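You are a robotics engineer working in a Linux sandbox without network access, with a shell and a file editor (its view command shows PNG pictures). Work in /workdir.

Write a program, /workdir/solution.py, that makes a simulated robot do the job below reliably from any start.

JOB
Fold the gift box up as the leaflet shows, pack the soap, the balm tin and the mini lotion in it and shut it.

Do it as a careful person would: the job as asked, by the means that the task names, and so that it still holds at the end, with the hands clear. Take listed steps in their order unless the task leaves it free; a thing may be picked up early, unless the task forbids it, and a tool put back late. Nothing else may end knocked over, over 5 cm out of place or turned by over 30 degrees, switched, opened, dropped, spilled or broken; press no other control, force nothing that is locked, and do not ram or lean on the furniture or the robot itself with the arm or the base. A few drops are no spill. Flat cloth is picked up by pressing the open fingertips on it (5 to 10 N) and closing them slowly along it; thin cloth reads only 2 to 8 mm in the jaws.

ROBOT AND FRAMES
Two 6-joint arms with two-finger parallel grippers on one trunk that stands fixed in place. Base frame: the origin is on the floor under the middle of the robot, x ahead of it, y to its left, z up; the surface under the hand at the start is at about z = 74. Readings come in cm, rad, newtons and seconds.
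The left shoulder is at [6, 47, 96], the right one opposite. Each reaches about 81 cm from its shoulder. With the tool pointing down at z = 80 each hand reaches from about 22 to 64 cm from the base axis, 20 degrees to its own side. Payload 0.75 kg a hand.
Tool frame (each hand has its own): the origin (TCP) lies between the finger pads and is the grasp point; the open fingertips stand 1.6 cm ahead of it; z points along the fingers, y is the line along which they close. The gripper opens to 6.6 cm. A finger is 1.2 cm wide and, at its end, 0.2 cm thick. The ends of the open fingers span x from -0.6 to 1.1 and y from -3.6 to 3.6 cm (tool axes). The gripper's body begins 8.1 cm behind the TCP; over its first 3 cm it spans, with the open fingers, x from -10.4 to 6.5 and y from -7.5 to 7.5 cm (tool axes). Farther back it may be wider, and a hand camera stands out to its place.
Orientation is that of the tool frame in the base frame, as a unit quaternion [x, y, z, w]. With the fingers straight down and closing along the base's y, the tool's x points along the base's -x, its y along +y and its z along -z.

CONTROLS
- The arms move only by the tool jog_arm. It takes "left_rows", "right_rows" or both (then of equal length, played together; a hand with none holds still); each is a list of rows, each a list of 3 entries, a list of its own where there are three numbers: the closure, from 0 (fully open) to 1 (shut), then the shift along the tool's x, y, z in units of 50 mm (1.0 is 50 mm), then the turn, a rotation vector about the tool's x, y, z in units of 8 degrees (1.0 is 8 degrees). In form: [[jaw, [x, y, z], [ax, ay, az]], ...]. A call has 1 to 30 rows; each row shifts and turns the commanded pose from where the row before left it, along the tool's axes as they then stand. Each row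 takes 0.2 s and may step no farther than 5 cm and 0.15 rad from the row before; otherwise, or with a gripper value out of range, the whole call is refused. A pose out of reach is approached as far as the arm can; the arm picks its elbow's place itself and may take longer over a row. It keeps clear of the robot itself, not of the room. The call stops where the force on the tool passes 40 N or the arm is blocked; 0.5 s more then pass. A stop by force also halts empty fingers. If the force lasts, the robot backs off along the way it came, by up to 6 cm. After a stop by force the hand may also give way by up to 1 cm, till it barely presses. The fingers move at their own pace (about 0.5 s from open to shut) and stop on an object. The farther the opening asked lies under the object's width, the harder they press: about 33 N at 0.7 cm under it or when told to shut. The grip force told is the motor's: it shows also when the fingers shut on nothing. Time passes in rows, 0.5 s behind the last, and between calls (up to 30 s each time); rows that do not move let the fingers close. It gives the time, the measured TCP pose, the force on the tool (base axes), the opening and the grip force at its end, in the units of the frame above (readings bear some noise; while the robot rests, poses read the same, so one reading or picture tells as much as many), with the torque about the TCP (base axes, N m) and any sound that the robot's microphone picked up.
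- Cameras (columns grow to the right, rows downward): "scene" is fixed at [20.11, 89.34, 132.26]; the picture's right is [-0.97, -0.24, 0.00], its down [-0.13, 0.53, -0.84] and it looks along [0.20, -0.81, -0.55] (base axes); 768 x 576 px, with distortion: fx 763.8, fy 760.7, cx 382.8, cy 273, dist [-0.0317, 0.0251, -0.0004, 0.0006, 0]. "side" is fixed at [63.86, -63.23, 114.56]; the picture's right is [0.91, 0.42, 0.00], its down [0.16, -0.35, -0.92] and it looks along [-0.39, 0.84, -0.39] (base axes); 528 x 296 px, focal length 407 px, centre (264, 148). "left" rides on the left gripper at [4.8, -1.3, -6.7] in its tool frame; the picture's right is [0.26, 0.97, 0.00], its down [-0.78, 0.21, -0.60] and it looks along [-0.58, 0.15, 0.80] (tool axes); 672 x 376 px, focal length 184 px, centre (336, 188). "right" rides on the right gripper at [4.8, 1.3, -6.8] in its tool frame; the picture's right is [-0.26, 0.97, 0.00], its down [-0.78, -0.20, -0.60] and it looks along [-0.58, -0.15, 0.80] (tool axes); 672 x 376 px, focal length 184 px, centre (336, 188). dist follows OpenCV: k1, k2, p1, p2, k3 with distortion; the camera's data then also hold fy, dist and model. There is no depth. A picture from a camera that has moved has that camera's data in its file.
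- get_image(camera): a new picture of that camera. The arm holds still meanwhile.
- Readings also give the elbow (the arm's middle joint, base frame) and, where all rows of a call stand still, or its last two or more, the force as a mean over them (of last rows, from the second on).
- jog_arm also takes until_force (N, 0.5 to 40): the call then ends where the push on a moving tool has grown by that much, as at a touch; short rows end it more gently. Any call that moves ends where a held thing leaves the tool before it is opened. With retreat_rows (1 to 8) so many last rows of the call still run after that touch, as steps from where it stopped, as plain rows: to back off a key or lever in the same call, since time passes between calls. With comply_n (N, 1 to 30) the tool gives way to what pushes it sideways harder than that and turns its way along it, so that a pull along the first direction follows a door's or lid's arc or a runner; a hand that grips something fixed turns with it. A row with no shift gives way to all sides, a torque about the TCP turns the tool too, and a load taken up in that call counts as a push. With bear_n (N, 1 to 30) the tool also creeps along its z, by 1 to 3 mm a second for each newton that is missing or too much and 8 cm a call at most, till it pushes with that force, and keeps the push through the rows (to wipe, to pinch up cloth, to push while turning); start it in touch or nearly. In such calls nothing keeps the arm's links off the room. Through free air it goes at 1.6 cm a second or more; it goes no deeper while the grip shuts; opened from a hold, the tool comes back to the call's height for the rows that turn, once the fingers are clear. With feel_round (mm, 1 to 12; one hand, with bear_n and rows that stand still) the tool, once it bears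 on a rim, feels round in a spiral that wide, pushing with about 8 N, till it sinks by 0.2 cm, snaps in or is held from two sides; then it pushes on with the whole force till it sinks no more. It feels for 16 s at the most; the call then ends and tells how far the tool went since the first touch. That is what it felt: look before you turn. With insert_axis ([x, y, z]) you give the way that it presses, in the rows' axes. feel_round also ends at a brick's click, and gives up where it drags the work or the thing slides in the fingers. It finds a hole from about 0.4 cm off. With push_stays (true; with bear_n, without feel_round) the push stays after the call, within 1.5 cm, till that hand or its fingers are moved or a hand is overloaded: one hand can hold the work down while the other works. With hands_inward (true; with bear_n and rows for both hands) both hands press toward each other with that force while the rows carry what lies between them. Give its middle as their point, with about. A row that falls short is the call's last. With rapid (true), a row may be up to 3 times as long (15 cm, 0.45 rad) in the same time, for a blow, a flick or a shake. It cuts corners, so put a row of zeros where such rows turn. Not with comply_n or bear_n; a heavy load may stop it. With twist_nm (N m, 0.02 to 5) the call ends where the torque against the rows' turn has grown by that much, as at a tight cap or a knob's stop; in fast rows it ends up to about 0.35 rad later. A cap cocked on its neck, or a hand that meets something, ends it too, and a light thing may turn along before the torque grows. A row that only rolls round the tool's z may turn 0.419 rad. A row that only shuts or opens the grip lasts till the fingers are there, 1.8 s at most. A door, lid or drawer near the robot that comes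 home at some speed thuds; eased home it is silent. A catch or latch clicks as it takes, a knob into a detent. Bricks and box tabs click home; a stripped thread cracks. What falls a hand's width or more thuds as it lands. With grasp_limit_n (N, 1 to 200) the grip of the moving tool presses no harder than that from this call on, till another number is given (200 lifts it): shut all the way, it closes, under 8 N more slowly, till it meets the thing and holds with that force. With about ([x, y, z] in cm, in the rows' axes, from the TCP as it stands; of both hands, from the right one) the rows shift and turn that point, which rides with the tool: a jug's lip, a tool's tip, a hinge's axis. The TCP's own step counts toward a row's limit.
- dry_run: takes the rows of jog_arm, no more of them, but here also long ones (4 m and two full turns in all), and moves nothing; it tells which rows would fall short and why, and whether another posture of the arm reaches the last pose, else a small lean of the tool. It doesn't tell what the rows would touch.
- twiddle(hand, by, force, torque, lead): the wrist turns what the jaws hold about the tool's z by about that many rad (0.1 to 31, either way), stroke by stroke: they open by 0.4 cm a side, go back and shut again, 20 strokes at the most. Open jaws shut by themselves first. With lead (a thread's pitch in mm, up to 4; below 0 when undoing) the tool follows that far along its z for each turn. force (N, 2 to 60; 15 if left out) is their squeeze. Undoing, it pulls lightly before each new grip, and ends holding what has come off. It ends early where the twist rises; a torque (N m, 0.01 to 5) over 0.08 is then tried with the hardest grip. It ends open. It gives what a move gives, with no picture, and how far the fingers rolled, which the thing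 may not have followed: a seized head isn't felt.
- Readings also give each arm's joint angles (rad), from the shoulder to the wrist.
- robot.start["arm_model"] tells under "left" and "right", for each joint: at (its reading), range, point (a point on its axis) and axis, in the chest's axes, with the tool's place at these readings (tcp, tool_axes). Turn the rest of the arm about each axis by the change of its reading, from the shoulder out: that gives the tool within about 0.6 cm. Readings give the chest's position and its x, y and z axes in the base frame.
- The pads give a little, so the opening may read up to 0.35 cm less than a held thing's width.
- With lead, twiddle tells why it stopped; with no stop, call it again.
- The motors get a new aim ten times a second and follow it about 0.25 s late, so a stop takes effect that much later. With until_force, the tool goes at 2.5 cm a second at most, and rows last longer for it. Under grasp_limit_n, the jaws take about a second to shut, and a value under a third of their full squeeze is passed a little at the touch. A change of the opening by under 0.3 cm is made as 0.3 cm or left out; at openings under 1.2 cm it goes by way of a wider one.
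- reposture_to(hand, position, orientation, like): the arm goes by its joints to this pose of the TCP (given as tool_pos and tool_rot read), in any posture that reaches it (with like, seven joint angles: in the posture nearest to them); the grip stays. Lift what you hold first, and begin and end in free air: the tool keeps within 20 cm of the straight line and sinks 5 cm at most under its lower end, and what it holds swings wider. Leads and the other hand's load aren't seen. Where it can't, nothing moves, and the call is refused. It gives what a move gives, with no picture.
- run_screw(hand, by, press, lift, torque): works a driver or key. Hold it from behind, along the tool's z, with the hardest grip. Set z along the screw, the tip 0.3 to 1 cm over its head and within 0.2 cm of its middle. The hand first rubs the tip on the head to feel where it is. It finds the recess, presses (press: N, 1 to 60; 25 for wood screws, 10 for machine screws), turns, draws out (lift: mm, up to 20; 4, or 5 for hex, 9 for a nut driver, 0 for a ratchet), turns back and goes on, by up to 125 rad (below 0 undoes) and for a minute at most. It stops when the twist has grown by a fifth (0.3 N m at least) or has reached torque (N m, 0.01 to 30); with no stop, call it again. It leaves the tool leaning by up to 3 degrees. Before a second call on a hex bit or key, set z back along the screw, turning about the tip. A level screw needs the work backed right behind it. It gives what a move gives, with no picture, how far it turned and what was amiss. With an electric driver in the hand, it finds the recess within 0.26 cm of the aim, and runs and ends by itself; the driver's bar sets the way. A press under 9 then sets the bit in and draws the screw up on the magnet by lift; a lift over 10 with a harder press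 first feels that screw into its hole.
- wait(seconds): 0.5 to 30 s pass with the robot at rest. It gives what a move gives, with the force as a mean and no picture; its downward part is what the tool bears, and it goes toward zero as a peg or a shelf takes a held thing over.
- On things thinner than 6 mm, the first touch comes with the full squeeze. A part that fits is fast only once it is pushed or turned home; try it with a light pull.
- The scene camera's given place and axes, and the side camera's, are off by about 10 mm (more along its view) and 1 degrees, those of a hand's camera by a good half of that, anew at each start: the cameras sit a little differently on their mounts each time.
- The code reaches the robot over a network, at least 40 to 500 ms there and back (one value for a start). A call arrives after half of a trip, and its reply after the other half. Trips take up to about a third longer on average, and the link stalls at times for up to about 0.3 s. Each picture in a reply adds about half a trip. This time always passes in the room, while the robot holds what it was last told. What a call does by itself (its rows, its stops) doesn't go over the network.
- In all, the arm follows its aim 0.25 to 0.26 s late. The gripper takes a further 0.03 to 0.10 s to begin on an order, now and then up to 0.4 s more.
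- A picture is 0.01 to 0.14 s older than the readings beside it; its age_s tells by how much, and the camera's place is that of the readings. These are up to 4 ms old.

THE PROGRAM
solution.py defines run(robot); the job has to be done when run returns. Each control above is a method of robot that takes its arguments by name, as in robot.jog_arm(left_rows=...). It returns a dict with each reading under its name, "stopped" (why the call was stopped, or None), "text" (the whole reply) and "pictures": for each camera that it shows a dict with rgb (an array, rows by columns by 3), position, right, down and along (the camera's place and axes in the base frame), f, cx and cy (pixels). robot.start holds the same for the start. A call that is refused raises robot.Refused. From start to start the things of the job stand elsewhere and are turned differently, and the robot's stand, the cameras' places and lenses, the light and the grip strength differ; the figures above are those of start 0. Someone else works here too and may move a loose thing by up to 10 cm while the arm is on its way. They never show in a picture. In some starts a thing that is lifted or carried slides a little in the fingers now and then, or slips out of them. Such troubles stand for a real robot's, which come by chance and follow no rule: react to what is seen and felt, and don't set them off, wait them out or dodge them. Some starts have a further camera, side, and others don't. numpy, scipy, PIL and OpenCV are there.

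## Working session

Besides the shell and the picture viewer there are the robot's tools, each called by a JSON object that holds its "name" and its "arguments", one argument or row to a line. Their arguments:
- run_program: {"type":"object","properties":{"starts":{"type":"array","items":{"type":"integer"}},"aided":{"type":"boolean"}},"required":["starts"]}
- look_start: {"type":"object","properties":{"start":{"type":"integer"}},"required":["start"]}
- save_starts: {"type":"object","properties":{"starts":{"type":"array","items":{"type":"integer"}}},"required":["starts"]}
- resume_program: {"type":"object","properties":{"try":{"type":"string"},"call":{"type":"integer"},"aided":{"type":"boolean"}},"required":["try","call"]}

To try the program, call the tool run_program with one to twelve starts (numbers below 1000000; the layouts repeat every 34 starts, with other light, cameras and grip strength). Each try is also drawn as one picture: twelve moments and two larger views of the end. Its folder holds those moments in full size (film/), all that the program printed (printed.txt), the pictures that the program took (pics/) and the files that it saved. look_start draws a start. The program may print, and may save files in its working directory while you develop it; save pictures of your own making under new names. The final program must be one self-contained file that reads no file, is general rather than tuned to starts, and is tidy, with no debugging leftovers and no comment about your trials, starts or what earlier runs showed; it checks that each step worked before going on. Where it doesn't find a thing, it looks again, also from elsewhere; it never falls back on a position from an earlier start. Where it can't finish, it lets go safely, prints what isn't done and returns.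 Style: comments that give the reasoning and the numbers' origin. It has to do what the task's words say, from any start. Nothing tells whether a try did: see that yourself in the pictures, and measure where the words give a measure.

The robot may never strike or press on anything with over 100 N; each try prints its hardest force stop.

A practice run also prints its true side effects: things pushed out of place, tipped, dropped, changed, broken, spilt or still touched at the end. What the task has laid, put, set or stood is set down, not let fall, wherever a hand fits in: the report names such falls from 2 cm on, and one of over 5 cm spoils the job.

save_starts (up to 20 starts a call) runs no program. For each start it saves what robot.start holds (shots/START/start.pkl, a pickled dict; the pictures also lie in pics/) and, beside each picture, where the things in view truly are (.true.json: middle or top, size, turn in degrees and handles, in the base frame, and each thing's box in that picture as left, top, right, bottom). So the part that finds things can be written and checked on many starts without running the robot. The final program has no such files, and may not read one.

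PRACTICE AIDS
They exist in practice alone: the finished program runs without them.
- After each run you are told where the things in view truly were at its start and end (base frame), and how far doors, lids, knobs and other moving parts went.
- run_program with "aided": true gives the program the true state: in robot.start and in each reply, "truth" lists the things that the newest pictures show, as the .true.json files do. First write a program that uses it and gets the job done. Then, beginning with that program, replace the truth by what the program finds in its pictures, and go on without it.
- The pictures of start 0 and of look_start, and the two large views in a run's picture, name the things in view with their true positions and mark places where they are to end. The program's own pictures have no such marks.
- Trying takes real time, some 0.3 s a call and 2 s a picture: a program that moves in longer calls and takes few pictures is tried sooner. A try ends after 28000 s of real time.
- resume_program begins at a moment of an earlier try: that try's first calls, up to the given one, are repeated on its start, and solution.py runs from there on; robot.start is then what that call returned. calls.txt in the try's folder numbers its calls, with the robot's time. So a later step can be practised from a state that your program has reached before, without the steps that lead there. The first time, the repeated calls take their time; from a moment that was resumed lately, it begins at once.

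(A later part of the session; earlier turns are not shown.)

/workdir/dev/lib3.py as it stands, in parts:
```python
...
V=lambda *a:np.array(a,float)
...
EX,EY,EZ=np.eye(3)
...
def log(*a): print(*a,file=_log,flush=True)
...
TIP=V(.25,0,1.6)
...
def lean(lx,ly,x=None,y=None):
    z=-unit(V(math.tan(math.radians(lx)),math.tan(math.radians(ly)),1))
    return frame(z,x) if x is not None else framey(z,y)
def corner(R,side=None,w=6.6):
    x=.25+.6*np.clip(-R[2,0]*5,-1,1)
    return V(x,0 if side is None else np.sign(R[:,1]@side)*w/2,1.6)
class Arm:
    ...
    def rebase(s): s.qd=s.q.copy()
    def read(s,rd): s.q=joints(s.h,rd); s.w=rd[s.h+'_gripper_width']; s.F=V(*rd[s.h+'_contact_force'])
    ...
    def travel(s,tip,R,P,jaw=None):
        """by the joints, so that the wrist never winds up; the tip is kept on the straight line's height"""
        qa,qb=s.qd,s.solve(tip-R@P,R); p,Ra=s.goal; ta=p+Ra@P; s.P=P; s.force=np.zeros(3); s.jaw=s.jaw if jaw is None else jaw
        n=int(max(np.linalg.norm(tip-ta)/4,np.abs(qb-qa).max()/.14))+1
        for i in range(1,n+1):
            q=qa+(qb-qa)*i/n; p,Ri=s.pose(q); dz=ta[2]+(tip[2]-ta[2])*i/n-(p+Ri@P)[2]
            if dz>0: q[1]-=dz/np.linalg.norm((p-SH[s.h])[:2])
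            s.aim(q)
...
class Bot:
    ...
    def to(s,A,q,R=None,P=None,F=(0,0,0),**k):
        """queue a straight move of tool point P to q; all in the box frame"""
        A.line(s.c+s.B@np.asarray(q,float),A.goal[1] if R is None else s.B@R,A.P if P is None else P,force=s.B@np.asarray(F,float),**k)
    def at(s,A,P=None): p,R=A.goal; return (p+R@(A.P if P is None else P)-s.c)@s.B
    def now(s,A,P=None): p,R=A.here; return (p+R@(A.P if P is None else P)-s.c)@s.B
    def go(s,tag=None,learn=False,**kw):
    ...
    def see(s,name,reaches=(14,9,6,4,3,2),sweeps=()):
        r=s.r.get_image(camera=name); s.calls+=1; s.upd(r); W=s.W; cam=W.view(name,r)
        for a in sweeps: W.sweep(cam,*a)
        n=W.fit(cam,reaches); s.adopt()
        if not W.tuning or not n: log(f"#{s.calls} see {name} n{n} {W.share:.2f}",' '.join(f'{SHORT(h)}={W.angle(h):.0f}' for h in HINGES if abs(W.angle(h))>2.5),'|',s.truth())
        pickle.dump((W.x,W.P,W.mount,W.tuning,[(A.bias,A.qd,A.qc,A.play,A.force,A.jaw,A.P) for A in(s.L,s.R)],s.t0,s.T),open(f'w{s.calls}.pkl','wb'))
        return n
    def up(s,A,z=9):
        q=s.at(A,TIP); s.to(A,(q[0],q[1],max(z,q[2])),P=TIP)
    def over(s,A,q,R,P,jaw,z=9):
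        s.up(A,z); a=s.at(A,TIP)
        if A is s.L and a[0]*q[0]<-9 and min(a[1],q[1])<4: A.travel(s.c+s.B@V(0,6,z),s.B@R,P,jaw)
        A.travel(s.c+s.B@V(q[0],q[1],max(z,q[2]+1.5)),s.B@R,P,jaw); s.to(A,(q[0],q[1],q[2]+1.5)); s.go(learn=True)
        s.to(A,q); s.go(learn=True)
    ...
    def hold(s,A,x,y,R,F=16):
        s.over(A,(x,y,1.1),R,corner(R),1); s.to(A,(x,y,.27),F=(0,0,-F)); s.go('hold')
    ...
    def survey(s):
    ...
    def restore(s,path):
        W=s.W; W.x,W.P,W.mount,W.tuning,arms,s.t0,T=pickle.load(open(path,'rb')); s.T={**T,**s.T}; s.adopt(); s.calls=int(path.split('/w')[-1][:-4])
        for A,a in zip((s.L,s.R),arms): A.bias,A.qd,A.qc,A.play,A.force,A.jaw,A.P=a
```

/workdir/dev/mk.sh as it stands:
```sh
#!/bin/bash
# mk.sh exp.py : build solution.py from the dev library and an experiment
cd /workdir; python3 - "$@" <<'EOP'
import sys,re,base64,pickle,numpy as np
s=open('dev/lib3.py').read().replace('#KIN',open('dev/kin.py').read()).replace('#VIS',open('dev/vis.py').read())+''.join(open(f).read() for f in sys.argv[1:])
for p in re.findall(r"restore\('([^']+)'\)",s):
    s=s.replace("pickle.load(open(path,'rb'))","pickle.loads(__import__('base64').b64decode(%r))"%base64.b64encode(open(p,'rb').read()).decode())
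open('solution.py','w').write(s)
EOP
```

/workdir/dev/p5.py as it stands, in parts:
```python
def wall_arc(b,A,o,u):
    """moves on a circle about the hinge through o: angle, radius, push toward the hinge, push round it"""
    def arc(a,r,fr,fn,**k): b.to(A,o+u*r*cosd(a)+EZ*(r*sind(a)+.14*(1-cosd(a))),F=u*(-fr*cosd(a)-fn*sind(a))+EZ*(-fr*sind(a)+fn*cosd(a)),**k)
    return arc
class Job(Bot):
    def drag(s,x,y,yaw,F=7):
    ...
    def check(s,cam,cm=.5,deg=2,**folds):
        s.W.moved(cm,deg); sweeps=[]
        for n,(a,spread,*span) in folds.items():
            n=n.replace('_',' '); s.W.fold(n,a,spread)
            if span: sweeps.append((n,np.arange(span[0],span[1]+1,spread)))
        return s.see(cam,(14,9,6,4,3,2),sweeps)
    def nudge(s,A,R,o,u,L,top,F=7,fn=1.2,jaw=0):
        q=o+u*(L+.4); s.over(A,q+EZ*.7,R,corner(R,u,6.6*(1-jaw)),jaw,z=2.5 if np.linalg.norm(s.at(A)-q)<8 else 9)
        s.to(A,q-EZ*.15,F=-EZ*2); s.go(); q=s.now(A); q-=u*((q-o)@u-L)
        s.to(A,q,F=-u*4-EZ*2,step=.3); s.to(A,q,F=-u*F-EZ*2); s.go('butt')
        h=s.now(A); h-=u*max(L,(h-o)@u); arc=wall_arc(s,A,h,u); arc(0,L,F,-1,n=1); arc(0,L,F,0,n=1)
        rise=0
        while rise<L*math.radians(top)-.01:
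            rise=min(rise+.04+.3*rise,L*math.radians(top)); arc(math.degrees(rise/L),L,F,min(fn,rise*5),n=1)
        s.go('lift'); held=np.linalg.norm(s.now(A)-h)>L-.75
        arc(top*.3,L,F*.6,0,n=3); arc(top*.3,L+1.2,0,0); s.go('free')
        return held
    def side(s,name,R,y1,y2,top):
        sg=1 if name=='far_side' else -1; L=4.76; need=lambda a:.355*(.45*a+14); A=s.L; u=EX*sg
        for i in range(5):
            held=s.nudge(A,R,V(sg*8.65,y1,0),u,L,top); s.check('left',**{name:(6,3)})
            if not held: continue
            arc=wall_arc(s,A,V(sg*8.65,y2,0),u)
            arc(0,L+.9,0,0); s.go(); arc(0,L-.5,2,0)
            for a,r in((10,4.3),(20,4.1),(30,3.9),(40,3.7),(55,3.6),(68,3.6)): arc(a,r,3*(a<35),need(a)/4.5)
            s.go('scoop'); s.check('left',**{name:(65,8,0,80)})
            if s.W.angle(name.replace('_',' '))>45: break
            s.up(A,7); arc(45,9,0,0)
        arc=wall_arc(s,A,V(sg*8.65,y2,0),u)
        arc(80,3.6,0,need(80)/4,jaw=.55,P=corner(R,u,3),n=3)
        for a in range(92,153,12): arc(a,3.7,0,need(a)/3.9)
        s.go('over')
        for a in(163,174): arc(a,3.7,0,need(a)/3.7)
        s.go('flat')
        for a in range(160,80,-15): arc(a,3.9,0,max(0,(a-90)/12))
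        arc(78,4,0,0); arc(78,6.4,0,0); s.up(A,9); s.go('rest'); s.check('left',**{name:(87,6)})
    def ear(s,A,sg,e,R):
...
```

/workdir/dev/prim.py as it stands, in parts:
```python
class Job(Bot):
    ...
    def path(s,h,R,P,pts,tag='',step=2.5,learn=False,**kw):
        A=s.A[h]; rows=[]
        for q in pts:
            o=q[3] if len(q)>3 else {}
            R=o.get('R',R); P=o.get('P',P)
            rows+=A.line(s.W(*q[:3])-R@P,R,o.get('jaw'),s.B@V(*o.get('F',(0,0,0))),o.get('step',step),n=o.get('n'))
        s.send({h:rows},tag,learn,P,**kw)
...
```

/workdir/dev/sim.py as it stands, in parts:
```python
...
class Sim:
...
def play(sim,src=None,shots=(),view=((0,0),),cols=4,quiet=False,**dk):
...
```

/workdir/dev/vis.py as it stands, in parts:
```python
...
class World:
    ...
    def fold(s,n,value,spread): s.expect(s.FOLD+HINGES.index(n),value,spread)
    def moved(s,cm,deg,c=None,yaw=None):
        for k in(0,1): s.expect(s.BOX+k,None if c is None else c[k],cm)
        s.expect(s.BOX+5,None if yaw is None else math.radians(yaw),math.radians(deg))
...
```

```bash
cd /workdir; cat $(dev/L)/log.txt | cut -c1-200; ls $(dev/L)/pics | head
```

```text
--- -13 33 7 1
down [-13.41  -0.19  -0.04] [-2.17  1.82  5.3 ] ns 0.0 q [ -41.4   22.4  140.8 -125.4   22.8    2.3] c-q [ 0.3 -0.6 -0.4  0.1  0.  -0.2] [39.3, 18.6]
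butt [-13.42  -0.16  -0.11] [-10.3    2.53   7.4 ] ns 0.0 q [ -41.3   22.5  140.2 -122.4   22.1   -0.7] c-q [ 2.  -1.  -1.3 -1.  -0.3  0.5] [39.3, 18.6]
0.04 [-13.28  -0.16  -0.11] [-8.55  1.3  -1.  ] ns 0.1 q [ -41.3   22.5  140.2 -123.3   22.1    0.5] c-q [ 2.  -1.7 -1.3 -0.4  0.1 -0.5] [39.4, 18.6]
0.09 [-13.12  -0.04   0.07] [-7.34  1.04 -3.1 ] ns 2.2 q [ -41.2   22.   140.2 -122.7   21.5   -0.3] c-q [ 1.9 -2.  -1.2 -0.6  0.6 -0.1] [39.5, 18.6]
0.16 [-13.07  -0.06   0.16] [-7.37  1.74 -4.5 ] ns 3.2 q [ -41.1   21.9  140.2 -122.5   21.6   -0.5] c-q [ 1.8 -2.2 -1.2 -0.5  0.4 -0.2] [39.6, 18.6]
0.25 [-13.05  -0.07   0.26] [-7.79  2.32 -3.8 ] ns 4.2 q [ -41.    21.7  140.2 -122.1   21.6   -1. ] c-q [ 1.8 -2.3 -1.1 -0.6  0.3 -0.1] [39.6, 18.6]
0.36 [-13.04  -0.08   0.36] [-7.92  0.52 -4.2 ] ns 5.3 q [ -41.    21.5  140.2 -121.6   21.5   -1.4] c-q [ 1.8 -2.3 -1.  -0.5  0.2 -0.3] [39.6, 18.6]
0.51 [-12.98  -0.14   0.52] [-6.35  1.27 -4.7 ] ns 7.0 q [ -41.    21.2  140.2 -121.4   21.5   -1.5] c-q [ 1.8 -2.3 -1.   0.   0.  -0.9] [39.6, 18.6]
0.70 [-13.02  -0.08   0.63] [-6.62  0.56 -4.5 ] ns 9.0 q [ -40.9   20.9  140.3 -120.6   21.4   -2.4] c-q [ 1.7 -2.4 -1.1  0.2 -0.2 -1. ] [39.6, 18.6]
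0.95 [-12.98  -0.04   0.81] [-5.99 -0.51 -5.3 ] ns 11.6 q [ -40.8   20.5  140.3 -119.5   21.2   -3.6] c-q [ 1.7 -2.5 -1.2  0.5 -0.3 -1.2] [39.6, 18.6]
1.00 [-12.93  -0.03   0.94] [-5.99 -0.31 -5.8 ] ns 12.7 q [ -40.7   20.3  140.3 -119.    21.2   -4.1] c-q [ 1.6 -2.3 -1.2  0.2 -0.3 -0.9] [39.6, 18.6]
lift [-12.93  -0.03   0.94] [-5.99 -0.31 -5.8 ] ns 12.7 q [ -40.7   20.3  140.3 -119.    21.2   -4.1] c-q [ 1.6 -2.3 -1.2  0.2 -0.3 -0.9] [39.6, 18.6]
#89 see left n59 0.98 fs=82 | 0.2,-0.2,-0.5 fbe=-10 ffe=-10 fs=76
--- -13 33 7 0
down [-13.78   0.18  -0.11] [-5.14  9.68 14.9 ] ns 0.6 q [ -41.1   22.1  140.9 -122.8   22.     0.6] c-q [-0.1 -0.1 -0.6 -0.7  0.6  0.5] [39.7, 18.6]
butt [-13.19   0.2   -0.06] [-6.03  0.63  1.4 ] ns 0.1 q [ -40.1   22.4  140.1 -120.6   22.2   -1.2] c-q [ 1.  -0.6 -0.9 -1.   0.3  0.8] [39.7, 18.6]
lift [-12.92   0.2    0.92] [-5.95  0.94 -5.4 ] ns 11.9 q [ -40.    20.2  140.  -116.1   20.9   -5.5] c-q [ 1.3 -2.2 -1.1  0.5  0.1 -1.1] [39.8, 18.5]
#96 see left n54 1.00 fs=82 | 0.1,-0.0,-0.1 fbe=-10 ffe=-10 fs=76
--- -20 33 7 0
down [-13.93  -0.04  -0.04] [-8.91  9.86 19.  ] ns 0.8 q [ -44.8   21.4  143.8 -146.7   23.7   24.3] c-q [ 0.5  0.1 -0.9  0.2  0.5 -0.5] [39.8, 18.5]
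butt [-13.14  -0.02   0.06] [-7.56  0.92  2.  ] ns 0.2 q [ -43.6   21.6  142.8 -144.3   23.2   22. ] c-q [ 1.4 -0.7 -1.2 -0.6  0.3  0.2] [39.9, 18.5]
lift [-11.85   0.16   1.61] [ 0.23 -0.59 -1.7 ] ns 0.0 q [ -42.    18.6  142.3 -140.9   21.3   18.3] c-q [ 0.4 -1.4 -1.   0.9  0.1 -0.8] [40.0, 18.5]
#103 see left n72 0.96 fs=82 | 0.1,0.0,-0.5 fbe=-10 ffe=-10 fs=76
--- -13 33 10 0
down [-13.61  -0.07  -0.04] [-4.08  6.06  8.9 ] ns 0.0 q [ -40.2   22.6  139.8 -120.1   22.5   -0.9] c-q [ 0.3 -0.2 -0.5  0.7  0.7 -0.2] [40.0, 18.5]
butt [-13.22  -0.12   0.04] [-9.86  0.59  2.6 ] ns 0.2 q [ -39.7   22.7  138.9 -116.9   22.3   -3.3] c-q [ 1.9 -0.7 -1.4 -0.8 -0.   0.1] [40.1, 18.5]
lift [-11.54   0.24   1.58] [-0.5   1.57 -1.3 ] ns 0.0 q [ -37.7   20.   138.  -111.3   21.1   -9.3] c-q [ 0.2 -1.7 -0.8 -0.2  0.1 -0.3] [40.3, 18.4]
#110 see left n58 0.95 fs=82 | 0.1,0.1,0.0 fbe=-10 ffe=-10 fs=76
--- -15 38 8 0
down [-13.7    0.14  -0.08] [-6.83 10.15 16.4 ] ns 0.0 q [ -37.2   24.3  141.4 -124.2   29.8    7.6] c-q [-0.   0.  -0.9 -0.5  0.2  0.4] [40.3, 18.4]
butt [-13.12   0.15  -0.05] [-11.16   3.33   7.8 ] ns -0.0 q [ -36.5   24.5  140.5 -122.6   29.5    6.2] c-q [ 1.4 -0.6 -1.3 -0.8 -0.   0.4] [40.4, 18.4]
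lift [-12.93   0.23   0.82] [-6.81 -1.58 -5.5 ] ns 11.1 q [ -36.4   22.4  140.4 -118.9   27.9    2.2] c-q [ 1.8 -2.1 -1.3 -0.   0.3 -0.3] [40.6, 18.4]
#117 see left n65 0.96 fs=82 | 0.1,-0.1,-0.4 fbe=-10 ffe=-10 fs=76
--- -22 15 7 0
down [-13.86  -0.23  -0.02] [-5.04  5.21 10.2 ] ns 1.1 q [-54.5  19.6 136.5 104.3   6.9 125. ] c-q [ 0.3 -0.2 -0.5  0.6  0.2 -0. ] [40.6, 18.4]
butt [-13.21  -0.14   0.01] [-9.35  2.65  6.1 ] ns 0.6 q [-53.8  19.9 135.7 100.1   7.  130.2] c-q [ 1.4 -0.6 -1.3 -1.8  0.6  2.3] [40.6, 18.4]
lift [-12.95  -0.26   1.1 ] [-6.57 -1.84 -3.8 ] ns 13.7 q [-53.5  17.9 135.4  82.8   6.8 148. ] c-q [ 1.7 -2.1 -1.4 -3.7  0.7  4.3] [40.7, 18.3]
#125 see left n142 0.96 fs=82 | 0.2,-0.0,-0.3 fbe=-10 ffe=-10 fs=76
092_left.json
092_left.png
098_left.json
098_left.png
110_left.json
110_left.png
118_left.json
118_left.png
127_left.json
127_left.png
```

```bash
cd /workdir
cat > dev/e19.py <<'EOF'
def run(robot):
    b=Job(robot); L,R=b.L,b.R; b.restore('runs/024_start33/w74.pkl'); A=L; u=-EX; Ln=4.76; s=b
    L.travel(b.c+b.B@V(-14,9,7),b.B@lean(-13,33,x=-EY),TIP,0)
    def tell(tag):
        t=b.T['near side']; return f"{tag} {b.now(A)} {(A.F@b.B).round(0)} ns {t['now']} "
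    def trial(lx,ly,F,Fz,Y):
        R=lean(lx,ly,x=-EY); o=V(-8.65,Y,0); L=Ln; top=8; fn=1.2
        q=o+u*(L+.35); s.over(A,q+EZ*.7,R,corner(R,u),0,z=2.5 if np.linalg.norm(s.at(A)-q)<8 else 9)
        s.to(A,q-EZ*.15,F=-EZ*2); s.go(); out=tell('d'); q=s.now(A); q-=u*((q-o)@u-L)
        s.to(A,q,F=-u*F*.6-EZ*Fz*.7,step=.3); s.to(A,q,F=-u*F-EZ*Fz); s.go(); out+=tell('b')
        h=s.now(A); h-=u*max(L,(h-o)@u); arc=wall_arc(s,A,h,u)
        for f in(.7,.45,.2,0): arc(0,L,F,-Fz*f,n=1)
        rise=0
        while rise<L*math.radians(top)-.01:
            rise=min(rise+.04+.3*rise,L*math.radians(top)); arc(math.degrees(rise/L),L,F,min(fn,rise*5),n=1)
        s.go(); log(lx,ly,F,Fz,out+tell('l'))
        arc(-2,Ln,F*.6,-1,n=2); arc(2,Ln+1,0,0); b.go(); b.W.moved(.4,1.5); b.W.fold('near side',1,1); b.W.tuning=False; b.see('left')
    for k in range(3):
        for F,Fz in((6,6),(4,5),(3,3),(6,10)): trial(*[(-13,33),(-20,33),(-8,38)][k],F,Fz,k-1)
EOF
dev/mk.sh dev/p5.py dev/e19.py
```

```text
(no output)
```

{"name": "resume_program", "arguments": {
  "try": "024_start33",
  "call": 74,
  "aided": true
}}

```text
start 33: the program ran to its end; ended at 218 s after 84 calls; force stops 0; side effects: gift is still touched; picture: runs/026_start33/film.png
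truly, at the start (base frame, cm): gift box middle [36.6, 10.9, 74.1], turned -13.0 degrees; soap middle [41.5, -20.7, 75.9], turned 107.0 degrees; gift box inside top [36.7, 11.1, 74.3], turned -13.0 degrees; balm tin middle [50.0, -18.1, 75.8], turned 91.0 degrees; mini lotion middle [58.8, -17.5, 75.9], turned -174.0 degrees; gift box front wall middle [34.5, 1.8, 74.1], turned to -0.0 degrees (shut 90.0, open 0.0); gift box left side middle [25.9, 13.5, 74.1], turned to 0.0 degrees (shut 90.0, open 0.0); gift box wall top middle [33.8, -0.8, 74.1], turned to -0.0 degrees (shut 90.0, open 0.0); gift box back wall middle [38.8, 20.0, 74.1], turned to -0.0 degrees (shut 90.0, open 0.0); gift box left front ear middle [23.7, 4.2, 74.1], turned to -0.0 degrees (shut 90.0, open 0.0); gift box inner wall middle [33.2, -3.5, 74.1], turned to 0.0 degrees (shut 90.0, open 0.0); gift box left back ear middle [28.0, 22.5, 74.1], turned to 0.0 degrees (shut 90.0, open 0.0); gift box right side middle [47.4, 8.4, 74.1], turned to 0.0 degrees (shut 90.0, open 0.0); gift box right front ear middle [45.2, -0.9, 74.1], turned to -0.0 degrees (shut 90.0, open 0.0); gift box right back ear middle [49.5, 17.4, 74.1], turned to 0.0 degrees (shut 90.0, open 0.0); gift box lid middle [40.8, 28.5, 74.1], turned to -0.0 degrees (shut 90.0, open 0.0)
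truly, at the end (base frame, cm): gift box middle [39.9, 18.6, 74.1], turned -3.0 degrees; soap middle [41.5, -20.7, 75.9], turned 107.0 degrees; gift box inside top [39.9, 18.8, 74.3], turned -3.0 degrees; balm tin middle [50.0, -18.1, 75.8], turned 91.0 degrees; mini lotion middle [58.8, -17.5, 75.9], turned -174.0 degrees; gift box left side middle [28.9, 19.2, 74.2], turned to 0.0 degrees (shut 90.0, open 0.0); gift box front wall middle [39.4, 9.3, 74.2], turned to 0.2 degrees (shut 90.0, open 0.0); gift box wall top middle [39.2, 6.6, 74.2], turned to -0.1 degrees (shut 90.0, open 0.0); gift box left back ear middle [29.4, 28.5, 74.2], turned to 0.2 degrees (shut 90.0, open 0.0); gift box right front ear middle [49.1, 8.6, 76.3], turned to -10.4 degrees (shut 90.0, open 0.0); gift box right side middle [49.1, 18.1, 76.5], turned to 75.9 degrees (shut 90.0, open 0.0); gift box inner wall middle [39.1, 3.9, 74.2], turned to 0.1 degrees (shut 90.0, open 0.0); gift box left front ear middle [28.3, 9.8, 74.2], turned to 0.1 degrees (shut 90.0, open 0.0); gift box back wall middle [40.4, 27.9, 74.1], turned to 0.0 degrees (shut 90.0, open 0.0); gift box right back ear middle [50.1, 27.3, 76.4], turned to -10.4 degrees (shut 90.0, open 0.0); gift box left lid wing middle [31.0, 37.6, 74.2], turned to 0.2 degrees (shut 90.0, open 0.0)
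truly, parts that move: gift box front wall turns from 90 (shut) to 0 (open) degrees: -0 at the start, -0 to 0.2 on the way, 0.2 at the end; gift box left side turns from 90 (shut) to 0 (open) degrees: 0 at the start, 0 to 9.5 on the way, 0 at the end; gift box wall top turns from 90 (shut) to 0 (open) degrees: -0 at the start, -0.1 to -0 on the way, -0.1 at the end; gift box back wall turns from 90 (shut) to 0 (open) degrees: -0 at the start, -0 to -0 on the way, 0 at the end; gift box left front ear turns from 90 (shut) to 0 (open) degrees: -0 at the start, -0 to 0.1 on the way, 0.1 at the end; gift box inner wall turns from 90 (shut) to 0 (open) degrees: 0 at the start, 0 to 0.1 on the way, 0.1 at the end; gift box left back ear turns from 90 (shut) to 0 (open) degrees: 0 at the start, 0 to 0.2 on the way, 0.2 at the end; gift box right side turns from 90 (shut) to 0 (open) degrees: 0 at the start, 0 to 76 on the way, 75.9 at the end
```

```bash
cd /workdir; cat $(dev/L)/log.txt | cut -c1-200 | sed 's/fs=82//; s/fbe=.*//' 
```

```text
-13 33 6 6 d [-13.45  -1.16  -0.04] [-2.  2.  4.] ns 0.1 b [-13.36  -1.17  -0.05] [-13.   5.  13.] ns 0.1 l [-13.13  -1.06   0.66] [-6.  1. -4.] ns 9.1 
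#81 see left n52 0.90  | 0.1,-0.0,-0.6 
-13 33 4 5 d [-13.63  -0.92  -0.02] [-8. 12. 19.] ns 1.1 b [-13.26  -0.92   0.04] [-3.  1.  0.] ns 0.9 l [-12.65  -1.12   1.23] [ 1.  0. -3.] ns 0.4 
#88 see left n52 0.90  | 0.2,0.1,-0.6 
-13 33 3 3 d [-13.71  -0.87  -0.07] [-8. 10. 16.] ns 0.0 b [-13.27  -0.74  -0.02] [-3. -0.  2.] ns 0.0 l [-13.22  -0.77   0.67] [-3. -1. -5.] ns 8.3 
#95 see left n51 0.94  | 0.2,0.0,-0.6 
-13 33 6 10 d [-13.71  -0.79  -0.05] [-8. 13. 21.] ns 1.3 b [-13.26  -0.49  -0.06] [-3.  1.  3.] ns 1.2 l [-13.21  -0.42   0.63] [-2. -2. -5.] ns 9.5 
#102 see left n58 0.97  | 0.1,0.0,-0.5 
-20 33 6 6 d [-13.87  -0.04  -0.07] [-8.  9. 19.] ns 0.2 b [-13.83  -0.07  -0.05] [-16.   8.  23.] ns 0.2 l [-12.27   0.01   1.14] [-1.  0. -3.] ns 0.7 
#109 see left n71 0.96  | 0.1,0.1,-0.2 
-20 33 4 5 d [-13.78   0.03  -0.  ] [-9. 11. 21.] ns 0.0 b [-13.46   0.05   0.07] [-1.  0.  0.] ns 0.0 l [-12.69  -0.18   1.15] [ 0. -1. -3.] ns 0.0 
#116 see left n56 0.97  | 0.1,0.1,-0.2 
-20 33 3 3 d [-13.5    0.12  -0.02] [-5.  5. 12.] ns 0.0 b [-13.19   0.14   0.25] [-2. -0. -2.] ns 0.0 l [-12.35  -0.14   1.58] [ 1. -1. -3.] ns 0.0 
#123 see left n72 0.96  | 0.1,0.1,-0.2 
-20 33 6 10 d [-13.87   0.05  -0.08] [-6.  7. 12.] ns 0.0 b [-13.8    0.07  -0.09] [-11.   3.  16.] ns 0.0 l [-12.17  -0.03   1.44] [ 0. -2. -3.] ns 0.1 
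#130 see left n55 0.95  | 0.1,0.1,-0.1 
-8 38 6 6 d [-13.6    1.11  -0.07] [-4.  8. 12.] ns 0.0 b [-13.69   1.12  -0.13] [-10.   4.  10.] ns 0.0 l [-13.12   1.07   0.52] [-5.  0. -5.] ns 7.3 
#137 see left n69 0.99  | 0.1,-0.0,-0.1 
-8 38 4 5 d [-13.76   1.04  -0.1 ] [-4.  6. 12.] ns 1.1 b [-13.75   1.06  -0.12] [-11.   7.  18.] ns 1.1 l [-12.83   1.15   0.84] [-1.  1. -3.] ns 0.4 
#144 see left n69 0.99  | 0.1,0.0,-0.1 
-8 38 3 3 d [-13.79   0.98  -0.09] [-5.  8. 15.] ns 0.0 b [-13.8    0.99  -0.09] [-9.  6. 14.] ns 0.0 l [-13.09   0.99   0.8 ] [-0. -1. -3.] ns 0.3 
#151 see left n68 0.99  | 0.2,-0.0,-0.1 
-8 38 6 10 d [-13.69   1.16  -0.06] [-5.  7. 11.] ns 0.0 b [-13.77   1.18  -0.15] [-11.   2.  12.] ns 0.0 l [-13.11   1.11   0.58] [-5. -1. -4.] ns 7.3 
#158 see left n68 0.99  | 0.1,0.0,0.0 
```

```bash
cd /workdir; cat > dev/e19.py <<'EOF'
def run(robot):
    b=Job(robot); L,R=b.L,b.R; b.restore('runs/024_start33/w74.pkl'); A=L; u=-EX; Ln=4.76; s=b
    L.travel(b.c+b.B@V(-14,9,7),b.B@lean(-13,33,x=-EY),TIP,0)
    def tell(tag):
        t=b.T['near side']; return f"{tag} {b.now(A)} {(A.F@b.B).round(0)} {A.w:.1f} ns {t['now']} "
    def trial(lx,ly,F,shut,Y):
        R=lean(lx,ly,x=-EY); o=V(-8.65,Y,0); L=Ln; top=8; fn=1.2
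        q=o+u*(L+.4); s.over(A,q+EZ*.7,R,corner(R,u),0,z=2.5 if np.linalg.norm(s.at(A)-q)<8 else 9)
        s.to(A,q-EZ*.15,F=-EZ*3); s.go(); out=tell('d'); gap=(s.now(A)-o)@u-L; w=6.6-2*gap-shut
        s.to(A,s.at(A),F=-u*F-EZ*5,jaw=1-w/6.6,n=4); s.go(); A.P=corner(R,u,A.w); out+=tell('b')
        A.rebase(); h=s.now(A)-u*L; arc=wall_arc(s,A,h,u)
        rise=0
        while rise<L*math.radians(top)-.01:
            rise=min(rise+.06+.4*rise,L*math.radians(top)); arc(math.degrees(rise/L),L,F,min(fn,rise*10-3),n=1)
        s.go(); log(lx,ly,F,shut,out+tell('l'))
        arc(-2,Ln,F*.6,-1,n=2); arc(2,Ln+1,0,0); b.go(); b.W.moved(.4,1.5); b.W.fold('near side',1,1); b.W.tuning=False; b.see('left')
    for k in range(3):
        for F,sh in((6,.6),(4,.6),(4,1.2),(6,1.2)): trial(*[(-13,33),(-20,33),(-8,38)][k],F,sh,k-1)
EOF
dev/mk.sh dev/p5.py dev/e19.py
```

```text
(no output)
```

{"name": "resume_program", "arguments": {
  "try": "024_start33",
  "call": 74,
  "aided": true
}}

```text
start 33: the program ran to its end; ended at 205 s after 84 calls; force stops 0; side effects: gift is still touched; picture: runs/027_start33/film.png
truly, at the start (base frame, cm): gift box middle [36.6, 10.9, 74.1], turned -13.0 degrees; soap middle [41.5, -20.7, 75.9], turned 107.0 degrees; gift box inside top [36.7, 11.1, 74.3], turned -13.0 degrees; balm tin middle [50.0, -18.1, 75.8], turned 91.0 degrees; mini lotion middle [58.8, -17.5, 75.9], turned -174.0 degrees; gift box front wall middle [34.5, 1.8, 74.1], turned to -0.0 degrees (shut 90.0, open 0.0); gift box left side middle [25.9, 13.5, 74.1], turned to 0.0 degrees (shut 90.0, open 0.0); gift box wall top middle [33.8, -0.8, 74.1], turned to -0.0 degrees (shut 90.0, open 0.0); gift box back wall middle [38.8, 20.0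, 74.1], turned to -0.0 degrees (shut 90.0, open 0.0); gift box left front ear middle [23.7, 4.2, 74.1], turned to -0.0 degrees (shut 90.0, open 0.0); gift box inner wall middle [33.2, -3.5, 74.1], turned to 0.0 degrees (shut 90.0, open 0.0); gift box left back ear middle [28.0, 22.5, 74.1], turned to 0.0 degrees (shut 90.0, open 0.0); gift box right side middle [47.4, 8.4, 74.1], turned to 0.0 degrees (shut 90.0, open 0.0); gift box right front ear middle [45.2, -0.9, 74.1], turned to -0.0 degrees (shut 90.0, open 0.0); gift box right back ear middle [49.5, 17.4, 74.1], turned to 0.0 degrees (shut 90.0, open 0.0); gift box lid middle [40.8, 28.5, 74.1], turned to -0.0 degrees (shut 90.0, open 0.0)
truly, at the end (base frame, cm): gift box middle [39.9, 18.6, 74.1], turned -3.0 degrees; soap middle [41.5, -20.7, 75.9], turned 107.0 degrees; gift box inside top [39.9, 18.8, 74.3], turned -3.0 degrees; balm tin middle [50.0, -18.1, 75.8], turned 91.0 degrees; mini lotion middle [58.8, -17.5, 75.9], turned -174.0 degrees; gift box left side middle [28.8, 19.2, 74.2], turned to 0.6 degrees (shut 90.0, open 0.0); gift box front wall middle [39.4, 9.3, 74.2], turned to 0.2 degrees (shut 90.0, open 0.0); gift box wall top middle [39.2, 6.6, 74.2], turned to -0.1 degrees (shut 90.0, open 0.0); gift box left back ear middle [29.3, 28.4, 74.2], turned to 0.1 degrees (shut 90.0, open 0.0); gift box right front ear middle [49.1, 8.7, 76.3], turned to -10.4 degrees (shut 90.0, open 0.0); gift box right side middle [49.1, 18.1, 76.5], turned to 75.9 degrees (shut 90.0, open 0.0); gift box inner wall middle [39.1, 3.9, 74.2], turned to 0.1 degrees (shut 90.0, open 0.0); gift box left front ear middle [28.3, 9.7, 74.2], turned to 0.1 degrees (shut 90.0, open 0.0); gift box back wall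 middle [40.3, 27.9, 74.1], turned to 0.0 degrees (shut 90.0, open 0.0); gift box right back ear middle [50.0, 27.3, 76.4], turned to -10.4 degrees (shut 90.0, open 0.0); gift box left lid wing middle [30.8, 37.5, 74.2], turned to 0.2 degrees (shut 90.0, open 0.0)
truly, parts that move: gift box front wall turns from 90 (shut) to 0 (open) degrees: -0 at the start, -0 to 0.2 on the way, 0.2 at the end; gift box left side turns from 90 (shut) to 0 (open) degrees: 0 at the start, 0 to 8.8 on the way, 0.6 at the end; gift box wall top turns from 90 (shut) to 0 (open) degrees: -0 at the start, -0.1 to -0 on the way, -0.1 at the end; gift box back wall turns from 90 (shut) to 0 (open) degrees: -0 at the start, -0 to -0 on the way, 0 at the end; gift box left front ear turns from 90 (shut) to 0 (open) degrees: -0 at the start, -0 to 0.1 on the way, 0.1 at the end; gift box inner wall turns from 90 (shut) to 0 (open) degrees: 0 at the start, 0 to 0.1 on the way, 0.1 at the end; gift box left back ear turns from 90 (shut) to 0 (open) degrees: 0 at the start, 0 to 0.2 on the way, 0.1 at the end; gift box right side turns from 90 (shut) to 0 (open) degrees: 0 at the start, 0 to 76 on the way, 75.9 at the end
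```

```bash
cd /workdir; cat $(dev/L)/log.txt | cut -c1-200 | grep -v see 
```

```text
-13 33 6 0.6 d [-13.65  -1.09  -0.09] [-5.  6. 14.] 6.6 ns 0.1 b [-13.41  -1.07  -0.12] [-9.  0.  3.] 5.6 ns 0.0 l [-13.21  -0.97   0.55] [-7.  0. -4.] 5.7 ns 8.1 
-13 33 4 0.6 d [-13.81  -0.82  -0.07] [-7. 12. 19.] 6.6 ns 1.0 b [-13.72  -0.87  -0.09] [-13.  10.  18.] 5.3 ns 1.0 l [-13.04  -1.07   1.01] [ 0. -1. -2.] 5.2 ns 1.0 
-13 33 4 1.2 d [-13.78  -0.71  -0.1 ] [-8. 10. 20.] 6.6 ns 0.0 b [-13.46  -0.82  -0.12] [-15.  10.  20.] 4.8 ns 0.0 l [-13.21  -0.79   0.52] [-3.  0. -5.] 4.7 ns 7.0 
-13 33 6 1.2 d [-13.77  -0.9   -0.06] [-7.  9. 18.] 6.6 ns 0.0 b [-13.32  -0.97  -0.06] [-15.  11.  21.] 4.8 ns 0.0 l [-13.21  -1.01   0.44] [-5. -1. -6.] 4.8 ns 5.9 
-20 33 6 0.6 d [-13.91   0.1   -0.04] [-7. 10. 20.] 6.6 ns 0.0 b [-13.22  -0.07  -0.01] [-7.  2.  4.] 5.1 ns -0.0 l [-13.14  -0.13   0.67] [-4.  1. -5.] 5.1 ns 7.5 
#108 None l -13.4,-0.4,0.1 e 0.8,-0.3,-0.1 F 1,-0,-3 w5.0 | 0.2,0.1,0.4 fbe=-10 ffe=-10 fs=76 ["left hand out of reach, approached as far as the arm can: row 3 (row 3: the arm would meet the robot's b
-20 33 4 0.6 d [-13.87   0.21  -0.1 ] [-10.  12.  24.] 6.6 ns 0.0 b [-13.62   0.05  -0.03] [-14.   9.  20.] 5.2 ns 0.0 l [-12.78   0.01   1.1 ] [-0. -1. -3.] 5.1 ns 1.1 
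#115 None l -13.5,-0.2,0.2 e 1.1,-0.2,0.0 F 1,-1,-1 w5.1 | 0.2,0.2,0.4 fbe=-10 ffe=-10 fs=76 ["left hand out of reach, approached as far as the arm can: row 3 (row 3: the arm would meet the robot's bo
-20 33 4 1.2 d [-13.81   0.    -0.05] [-6.  7. 17.] 6.6 ns 0.0 b [-13.26  -0.    -0.05] [-7.  4. 10.] 4.6 ns -0.0 l [-13.13  -0.06   0.64] [-3.  0. -5.] 4.7 ns 7.6 
#122 None l -13.2,-0.2,0.0 e 1.0,-0.2,-0.1 F 1,0,-0 w4.6 | 0.2,0.2,0.4 fbe=-10 ffe=-10 fs=76 ["left hand out of reach, approached as far as the arm can: row 3 (row 3: the arm would meet the robot's bo
-20 33 6 1.2 d [-13.8   -0.17  -0.01] [-5.  6. 13.] 6.6 ns 0.0 b [-13.23  -0.02  -0.03] [-7.  0.  4.] 4.8 ns -0.0 l [-13.15  -0.04   0.67] [-6.  0. -6.] 4.8 ns 7.8 
#129 None l -13.4,-0.0,0.2 e 0.8,-0.0,-0.0 F 2,-2,-3 w4.7 | 0.2,0.2,-0.6 fbe=-10 ffe=-10 fs=76 ["left hand out of reach, approached as far as the arm can: row 3 (row 3: the arm would meet the robot's 
-8 38 6 0.6 d [-13.82   1.15  -0.13] [-6. 10. 19.] 6.6 ns 0.7 b [-13.79   1.15  -0.18] [-14.   9.  19.] 5.3 ns 0.7 l [-13.3    1.2    0.43] [-2.  0. -5.] 5.2 ns 7.5 
-8 38 4 0.6 d [-13.89   1.13  -0.1 ] [-3.  3.  7.] 6.6 ns 0.5 b [-13.33   1.09  -0.14] [-12.   8.  14.] 5.1 ns 0.5 l [-13.21   1.14   0.55] [-5. -0. -6.] 5.1 ns 8.8 
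-8 38 4 1.2 d [-13.76   1.04  -0.15] [-1.  1.  5.] 6.6 ns 0.7 b [-13.21   1.    -0.13] [-8.  4.  7.] 4.8 ns 0.5 l [-13.08   0.99   0.54] [-3.  1. -5.] 4.8 ns 8.1 
-8 38 6 1.2 d [-13.8    0.98  -0.09] [-3.  4.  9.] 6.6 ns 0.7 b [-13.13   0.98  -0.09] [-10.   4.  11.] 4.7 ns 0.5 l [-13.1    1.     0.47] [-5.  0. -6.] 4.7 ns 7.7 
```

```bash
cd /workdir
python3 - <<'EOF'
s=open('dev/lib3.py').read()
s=s.replace("        q=s.at(A,TIP); s.to(A,(q[0],q[1],max(z,q[2])),P=TIP)","        q=s.at(A,TIP)\n        if A.force.any(): s.to(A,q,P=TIP); s.to(A,q+EZ*.4,n=2)\n        s.to(A,(q[0],q[1],max(z,q[2])),P=TIP)")
open('dev/lib3.py','w').write(s)
s=open('dev/p5.py').read()
a=s.index("    def nudge"); b=s.index("    def side")
s=s[:a]+'''    def nudge(s,A,R,o,u,L,top,F=5,fn=1.2):
        q=o+u*(L+.45); s.over(A,q+EZ*.7,R,corner(R,u),0,z=2.5 if np.linalg.norm(s.at(A)-q)<8 else 9)
        s.to(A,q-EZ*.15,F=-EZ*3); s.go()
        for extra in(1.2,.8,.8):
            gap=(s.now(A)-o)@u-L
            if gap<-.03 and extra<1: break
            s.to(A,s.at(A),F=-u*F-EZ*5,jaw=1-max(2.5,A.w-2*max(gap,0)-extra)/6.6,n=4); s.go('butt'); A.P=corner(R,u,A.w)
        A.rebase(); h=s.now(A)-u*L; arc=wall_arc(s,A,h,u); rise=0
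        while rise<L*math.radians(top)-.01:
            rise=min(rise+.06+.3*min(rise,1.2),L*math.radians(top)); arc(math.degrees(rise/L),L,F+min(rise,2),min(fn*(1+rise/3),rise*10-3),n=1)
        s.go('lift'); held=np.linalg.norm(s.now(A)-h)>L-.6
        arc(top*.3,L,F*.6,0,n=3); arc(top*.3,L+.9,0,0,jaw=0,P=corner(R,u),n=3); s.go('free')
        return held
'''+s[b:]
s=s.replace('''        for a in range(92,153,12): arc(a,3.7,0,need(a)/3.9)
        s.go('over')
        for a in(163,174): arc(a,3.7,0,need(a)/3.7)
        s.go('flat')
        for a in range(160,80,-15): arc(a,3.9,0,max(0,(a-90)/12))
        arc(78,4,0,0); arc(78,6.4,0,0); s.up(A,9); s.go('rest'); s.check('left',**{name:(87,6)})''','''        for a in range(92,141,12): arc(a,3.7,0,need(a)/3.8)
        s.go('over')
        for a in range(125,60,-15): arc(a,4,0,max(0,(a-70)/10))
        arc(62,6.4,0,0); s.up(A,9); s.go('rest'); s.check('left',**{name:(69,8)})''')
a=s.index("    def ear")
s=s[:a]+open('dev/p4.py').read()[open('dev/p4.py').read().index("    def ear"):]
open('dev/p5.py','w').write(s)
EOF
cat > dev/e18.py <<'EOF'
def run(robot):
    b=Job(robot); L,R=b.L,b.R; b.survey(); b.drag(40,21,5)
    b.hold(R,-1,-6,lean(-20,-42,x=-EY),22); b.check('left')
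    b.side('far_side',lean(12,25,x=-EY),-2,1,32)
    L.travel(b.c+b.B@V(-13.5,9,7),b.B@lean(-9,36,x=-EY),TIP,0)
    b.side('near_side',lean(-9,36,x=-EY),-1,2,32)
    b.hold(R,0,-14,lean(-5,-42,x=-EY),22); b.check('left')
    for sg,e,lx,ly in((-1,1,-10,0),(1,1,15,10),(1,-1,5,15),(-1,-1,-5,14)):
        b.ear(L,sg,e,lean(lx,ly,x=-EY)); n='far' if sg>0 else 'near'; b.check('left',**{n+'_side':(67,6),n+('_back' if e>0 else '_front')+'_ear':(88,8,0,100)})
    b.check('scene')
EOF
dev/mk.sh dev/p5.py dev/e18.py; python3 dev/mock.py 33 | tr '\n' ';'; rm -f w*.pkl; python3 -c "
import sys; sys.path.insert(0,'dev')
from sim import *
play(Sim((38,19,0)))" | grep '^#' | cut -c1-150 | grep -v ear
```

```text
33 28 hold {'rtab': 2.0};33 39 None {'lq4': 1.9, 'lplat': 1.1};33 45 None {'lplat': 2.0};33 49 None {'rtab': 2.0};33 53 None {'lplat': 1.3};33 54 ear80 {'lplat': 1.3};33 72 ear80 {'gg': 1.7} 1/16 [ -4. -13.  16.];#5 press l -0.3,12.1,0.3 e -0.3,0.1,0.0 F -2,0,20 r -6.1,-14.8,0.3 e -0.1,-0.3,-0.0 F -3,-6,16 | 0.0,0.0,0.0  
#6 drag l -0.5,11.6,0.3 e -0.5,-0.4,0.0 F -9,0,19 r -7.0,-14.5,0.3 e -1.0,-0.0,-0.0 F -20,-26,20 | -0.7,-0.5,-2.8  
#7 off l -0.0,11.9,10.0 e -0.0,-0.1,-0.0 F 1,-2,-9 r -6.0,-14.5,2.2 e -0.0,-0.0,-0.0 F -0,0,-6 | -0.7,-0.5,-2.7  
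#10 hold r -1.1,-6.2,0.3 e -0.1,-0.2,0.1 F -17,-26,36 | 0.0,0.0,-0.0  
#14 butt l 14.3,-1.7,-0.2 e 0.4,0.3,-0.0 F -8,6,11 w4.7 | -0.1,0.1,0.5  
#15 lift l 12.6,-1.7,2.6 e 0.0,0.0,0.0 F 24,-7,-5 w4.7 | -0.1,0.1,0.6 fs=32 
#16 free l 14.0,-1.7,0.8 e -0.2,0.0,-0.1 F 7,-4,-7 | -0.1,0.1,0.6 fs=9 
#18 scoop l 10.3,1.0,3.8 e 0.3,-0.0,0.4 F 20,-6,-5 | -0.0,0.0,0.0 fs=68 
#19 over l 6.3,0.9,3.2 e 0.5,-0.1,0.6 F 19,-5,4 w3.0 | -0.0,-0.0,0.0 fbe=-6 ffe=-5 fs=130 
#20 rest l 10.2,0.4,9.0 e 0.0,-0.0,0.0 F 0,-1,-7 w3.0 | -0.1,0.0,0.7 fbe=-3 ffe=-3 fs=64 
#24 butt l -14.4,-0.9,-0.1 e -0.5,0.1,0.0 F -13,11,31 w4.6 | 0.0,-0.0,-0.1 fs=62 
#25 lift l -12.7,-0.9,2.6 e -0.0,0.0,-0.0 F -11,0,-14 w4.6 | 0.1,-0.0,-0.1 fs=62 ns=32 
#26 free l -14.1,-0.9,1.0 e 0.1,0.0,0.1 F 1,-1,-14 | 0.1,-0.0,-0.1 fs=61 ns=11 
#28 scoop l -10.1,1.7,3.6 e -0.1,-0.3,0.2 F -7,-0,-13 | 0.1,-0.0,-0.4 fs=61 ns=70 
#29 over l -5.9,1.8,3.0 e -0.0,-0.2,0.4 F -18,7,26 w3.0 | 0.2,-0.1,-1.2 fs=61 nbe=-11 nfe=-10 ns=134 
#30 rest l -10.2,1.4,9.1 e 0.1,-0.1,0.1 F 3,-2,-17 w3.0 | 0.2,-0.1,-1.4 fs=61 nbe=-3 nfe=-3 ns=67 
#33 hold r -0.1,-14.1,0.3 e -0.1,-0.1,-0.0 F -14,-17,34 | 0.0,0.0,0.0 fs=61 ns=64 
#38 pinch l -8.9,3.2,2.4 e 0.1,0.0,-0.0 F 1,0,-12 w1.4 | 0.0,0.0,0.0 T1 fs=61 nbe=166 ns=71 
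#39 rest l -8.6,9.0,8.5 e 0.0,-0.0,-0.0 F 1,-3,-12 | 0.0,0.0,0.1 fs=61 nbe=85 ns=61 
#44 pinch l 8.8,3.2,2.3 e -0.2,0.0,-0.1 F -1,1,-8 w1.4 | 0.1,-0.0,-0.2 T1 fbe=164 fs=69 nbe=83 ns=63 
#45 rest l 8.6,9.0,8.5 e 0.0,-0.0,-0.0 F 0,-1,-7 | 0.1,-0.0,-0.2 fbe=84 fs=60 nbe=83 ns=63 
#50 pinch l 9.0,-3.3,2.5 e -0.0,-0.1,0.1 F 13,-8,-6 w1.4 | -0.0,0.0,0.0 fbe=82 ffe=168 fs=74 nbe=82 ns=64 
#51 rest l 8.6,-9.0,8.5 e 0.0,0.0,-0.0 F 1,0,-7 | 0.0,0.0,0.0 fbe=82 ffe=86 fs=58 nbe=82 ns=64 
#56 pinch l -8.8,-3.3,2.5 e 0.2,-0.1,0.1 F 9,-10,-10 w1.4 | 0.2,0.0,-0.6 fbe=81 ffe=84 fs=61 nbe=82 nfe=167 ns=74 
#57 rest l -8.6,-9.0,8.5 e 0.0,-0.0,-0.0 F 2,-0,-9 | 0.2,0.0,-0.6 fbe=81 ffe=84 fs=61 nbe=82 nfe=86 ns=60 
```

{"name": "run_program", "arguments": {
  "starts": [33],
  "aided": true
}}

```text
start 33: the program crashed; ended at 208 s after 133 calls; force stops 1, the hardest at 46 N; side effects: none; picture: runs/028_start33/film.png
truly, at the start (base frame, cm): gift box middle [36.6, 10.9, 74.1], turned -13.0 degrees; soap middle [41.5, -20.7, 75.9], turned 107.0 degrees; gift box inside top [36.7, 11.1, 74.3], turned -13.0 degrees; balm tin middle [50.0, -18.1, 75.8], turned 91.0 degrees; mini lotion middle [58.8, -17.5, 75.9], turned -174.0 degrees; gift box front wall middle [34.5, 1.8, 74.1], turned to -0.0 degrees (shut 90.0, open 0.0); gift box left side middle [25.9, 13.5, 74.1], turned to 0.0 degrees (shut 90.0, open 0.0); gift box wall top middle [33.8, -0.8, 74.1], turned to -0.0 degrees (shut 90.0, open 0.0); gift box back wall middle [38.8, 20.0, 74.1], turned to -0.0 degrees (shut 90.0, open 0.0); gift box left front ear middle [23.7, 4.2, 74.1], turned to -0.0 degrees (shut 90.0, open 0.0); gift box inner wall middle [33.2, -3.5, 74.1], turned to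 0.0 degrees (shut 90.0, open 0.0); gift box left back ear middle [28.0, 22.5, 74.1], turned to 0.0 degrees (shut 90.0, open 0.0); gift box right side middle [47.4, 8.4, 74.1], turned to 0.0 degrees (shut 90.0, open 0.0); gift box right front ear middle [45.2, -0.9, 74.1], turned to -0.0 degrees (shut 90.0, open 0.0); gift box right back ear middle [49.5, 17.4, 74.1], turned to 0.0 degrees (shut 90.0, open 0.0); gift box lid middle [40.8, 28.5, 74.1], turned to -0.0 degrees (shut 90.0, open 0.0)
truly, at the end (base frame, cm): gift box middle [36.7, 17.8, 74.2], turned 0.0 degrees; soap middle [41.5, -20.7, 75.9], turned 107.0 degrees; gift box inside top [36.7, 18.0, 74.3], turned 0.0 degrees; balm tin middle [50.0, -18.1, 75.8], turned 91.0 degrees; mini lotion middle [58.8, -17.5, 75.9], turned -174.0 degrees; gift box right front ear middle [46.1, 8.3, 76.4], turned to -0.8 degrees (shut 90.0, open 0.0); gift box wall top middle [36.6, 5.8, 74.2], turned to -0.1 degrees (shut 90.0, open 0.0); gift box front wall middle [36.6, 8.5, 74.2], turned to 0.0 degrees (shut 90.0, open 0.0); gift box inner wall middle [36.6, 3.1, 74.1], turned to 0.1 degrees (shut 90.0, open 0.0); gift box right back ear middle [46.1, 27.1, 76.4], turned to 1.3 degrees (shut 90.0, open 0.0); gift box right side middle [46.1, 17.8, 76.4], turned to 70.0 degrees (shut 90.0, open 0.0); gift box right lid wing middle [46.8, 36.2, 74.2], turned to 0.1 degrees (shut 90.0, open 0.0); gift box left front ear middle [25.6, 8.4, 74.2], turned to 0.1 degrees (shut 90.0, open 0.0); gift box back wall middle [36.7, 27.2, 74.2], turned to 0.0 degrees (shut 90.0, open 0.0); gift box lid middle [36.8, 36.0, 74.2], turned to -0.0 degrees (shut 90.0, open 0.0); gift box left side middle [25.6, 17.9, 74.2],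 turned to 1.5 degrees (shut 90.0, open 0.0)
truly, parts that move: gift box front wall turns from 90 (shut) to 0 (open) degrees: -0 at the start, -0 to 0.3 on the way, 0 at the end; gift box left side turns from 90 (shut) to 0 (open) degrees: 0 at the start, 0 to 1.7 on the way, 1.5 at the end; gift box wall top turns from 90 (shut) to 0 (open) degrees: -0 at the start, -0.1 to -0 on the way, -0.1 at the end; gift box back wall turns from 90 (shut) to 0 (open) degrees: -0 at the start, -0.1 to -0 on the way, 0 at the end; gift box left front ear turns from 90 (shut) to 0 (open) degrees: -0 at the start, -0 to 0.1 on the way, 0.1 at the end; gift box inner wall turns from 90 (shut) to 0 (open) degrees: 0 at the start, 0 to 0.1 on the way, 0.1 at the end; gift box left back ear turns from 90 (shut) to 0 (open) degrees: 0 at the start, 0 to 0.1 on the way, 0.1 at the end; gift box right side turns from 90 (shut) to 0 (open) degrees: 0 at the start, -0.1 to 136.6 on the way, 70 at the end
Traceback (most recent call last):
  File "solution.py", line 409, in run
    b.ear(L,sg,e,lean(lx,ly,x=-EY)); n='far' if sg>0 else 'near'; b.check('left',**{n+'_side':(67,6),n+('_back' if e>0 else '_front')+'_ear':(88,8,0,100)})
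    ~~~~~^^^^^^^^^^^^^^^^^^^^^^^^^^
  File "solution.py", line 395, in ear
    s.over(A,M*V(12.8,11,z),R,TIP,1)
    ~~~~~~^^^^^^^^^^^^^^^^^^^^^^^^^^
  File "solution.py", line 313, in over
    A.travel(s.c+s.B@V(q[0],q[1],max(z,q[2]+1.5)),s.B@R,P,jaw); s.to(A,(q[0],q[1],q[2]+1.5)); s.go(learn=True)
    ~~~~~~~~^^^^^^^^^^^^^^^^^^^^^^^^^^^^^^^^^^^^^^^^^^^^^^^^^^
  File "solution.py", line 250, in travel
    qa,qb=s.qd,s.solve(tip-R@P,R); p,Ra=s.goal; ta=p+Ra@P; s.P=P; s.force=np.zeros(3); s.jaw=s.jaw if jaw is None else jaw
               ~~~~~~~^^^^^^^^^^^
  File "solution.py", line 233, in solve
    if q is None: raise Stuck(f'the {s.h} hand cannot reach {p}')
                  ^^^^^^^^^^^^^^^^^^^^^^^^^^^^^^^^^^^^^^^^^^^^^^^
<run_path>.Stuck: the left hand cannot reach [54.4   8.14 84.45]
```

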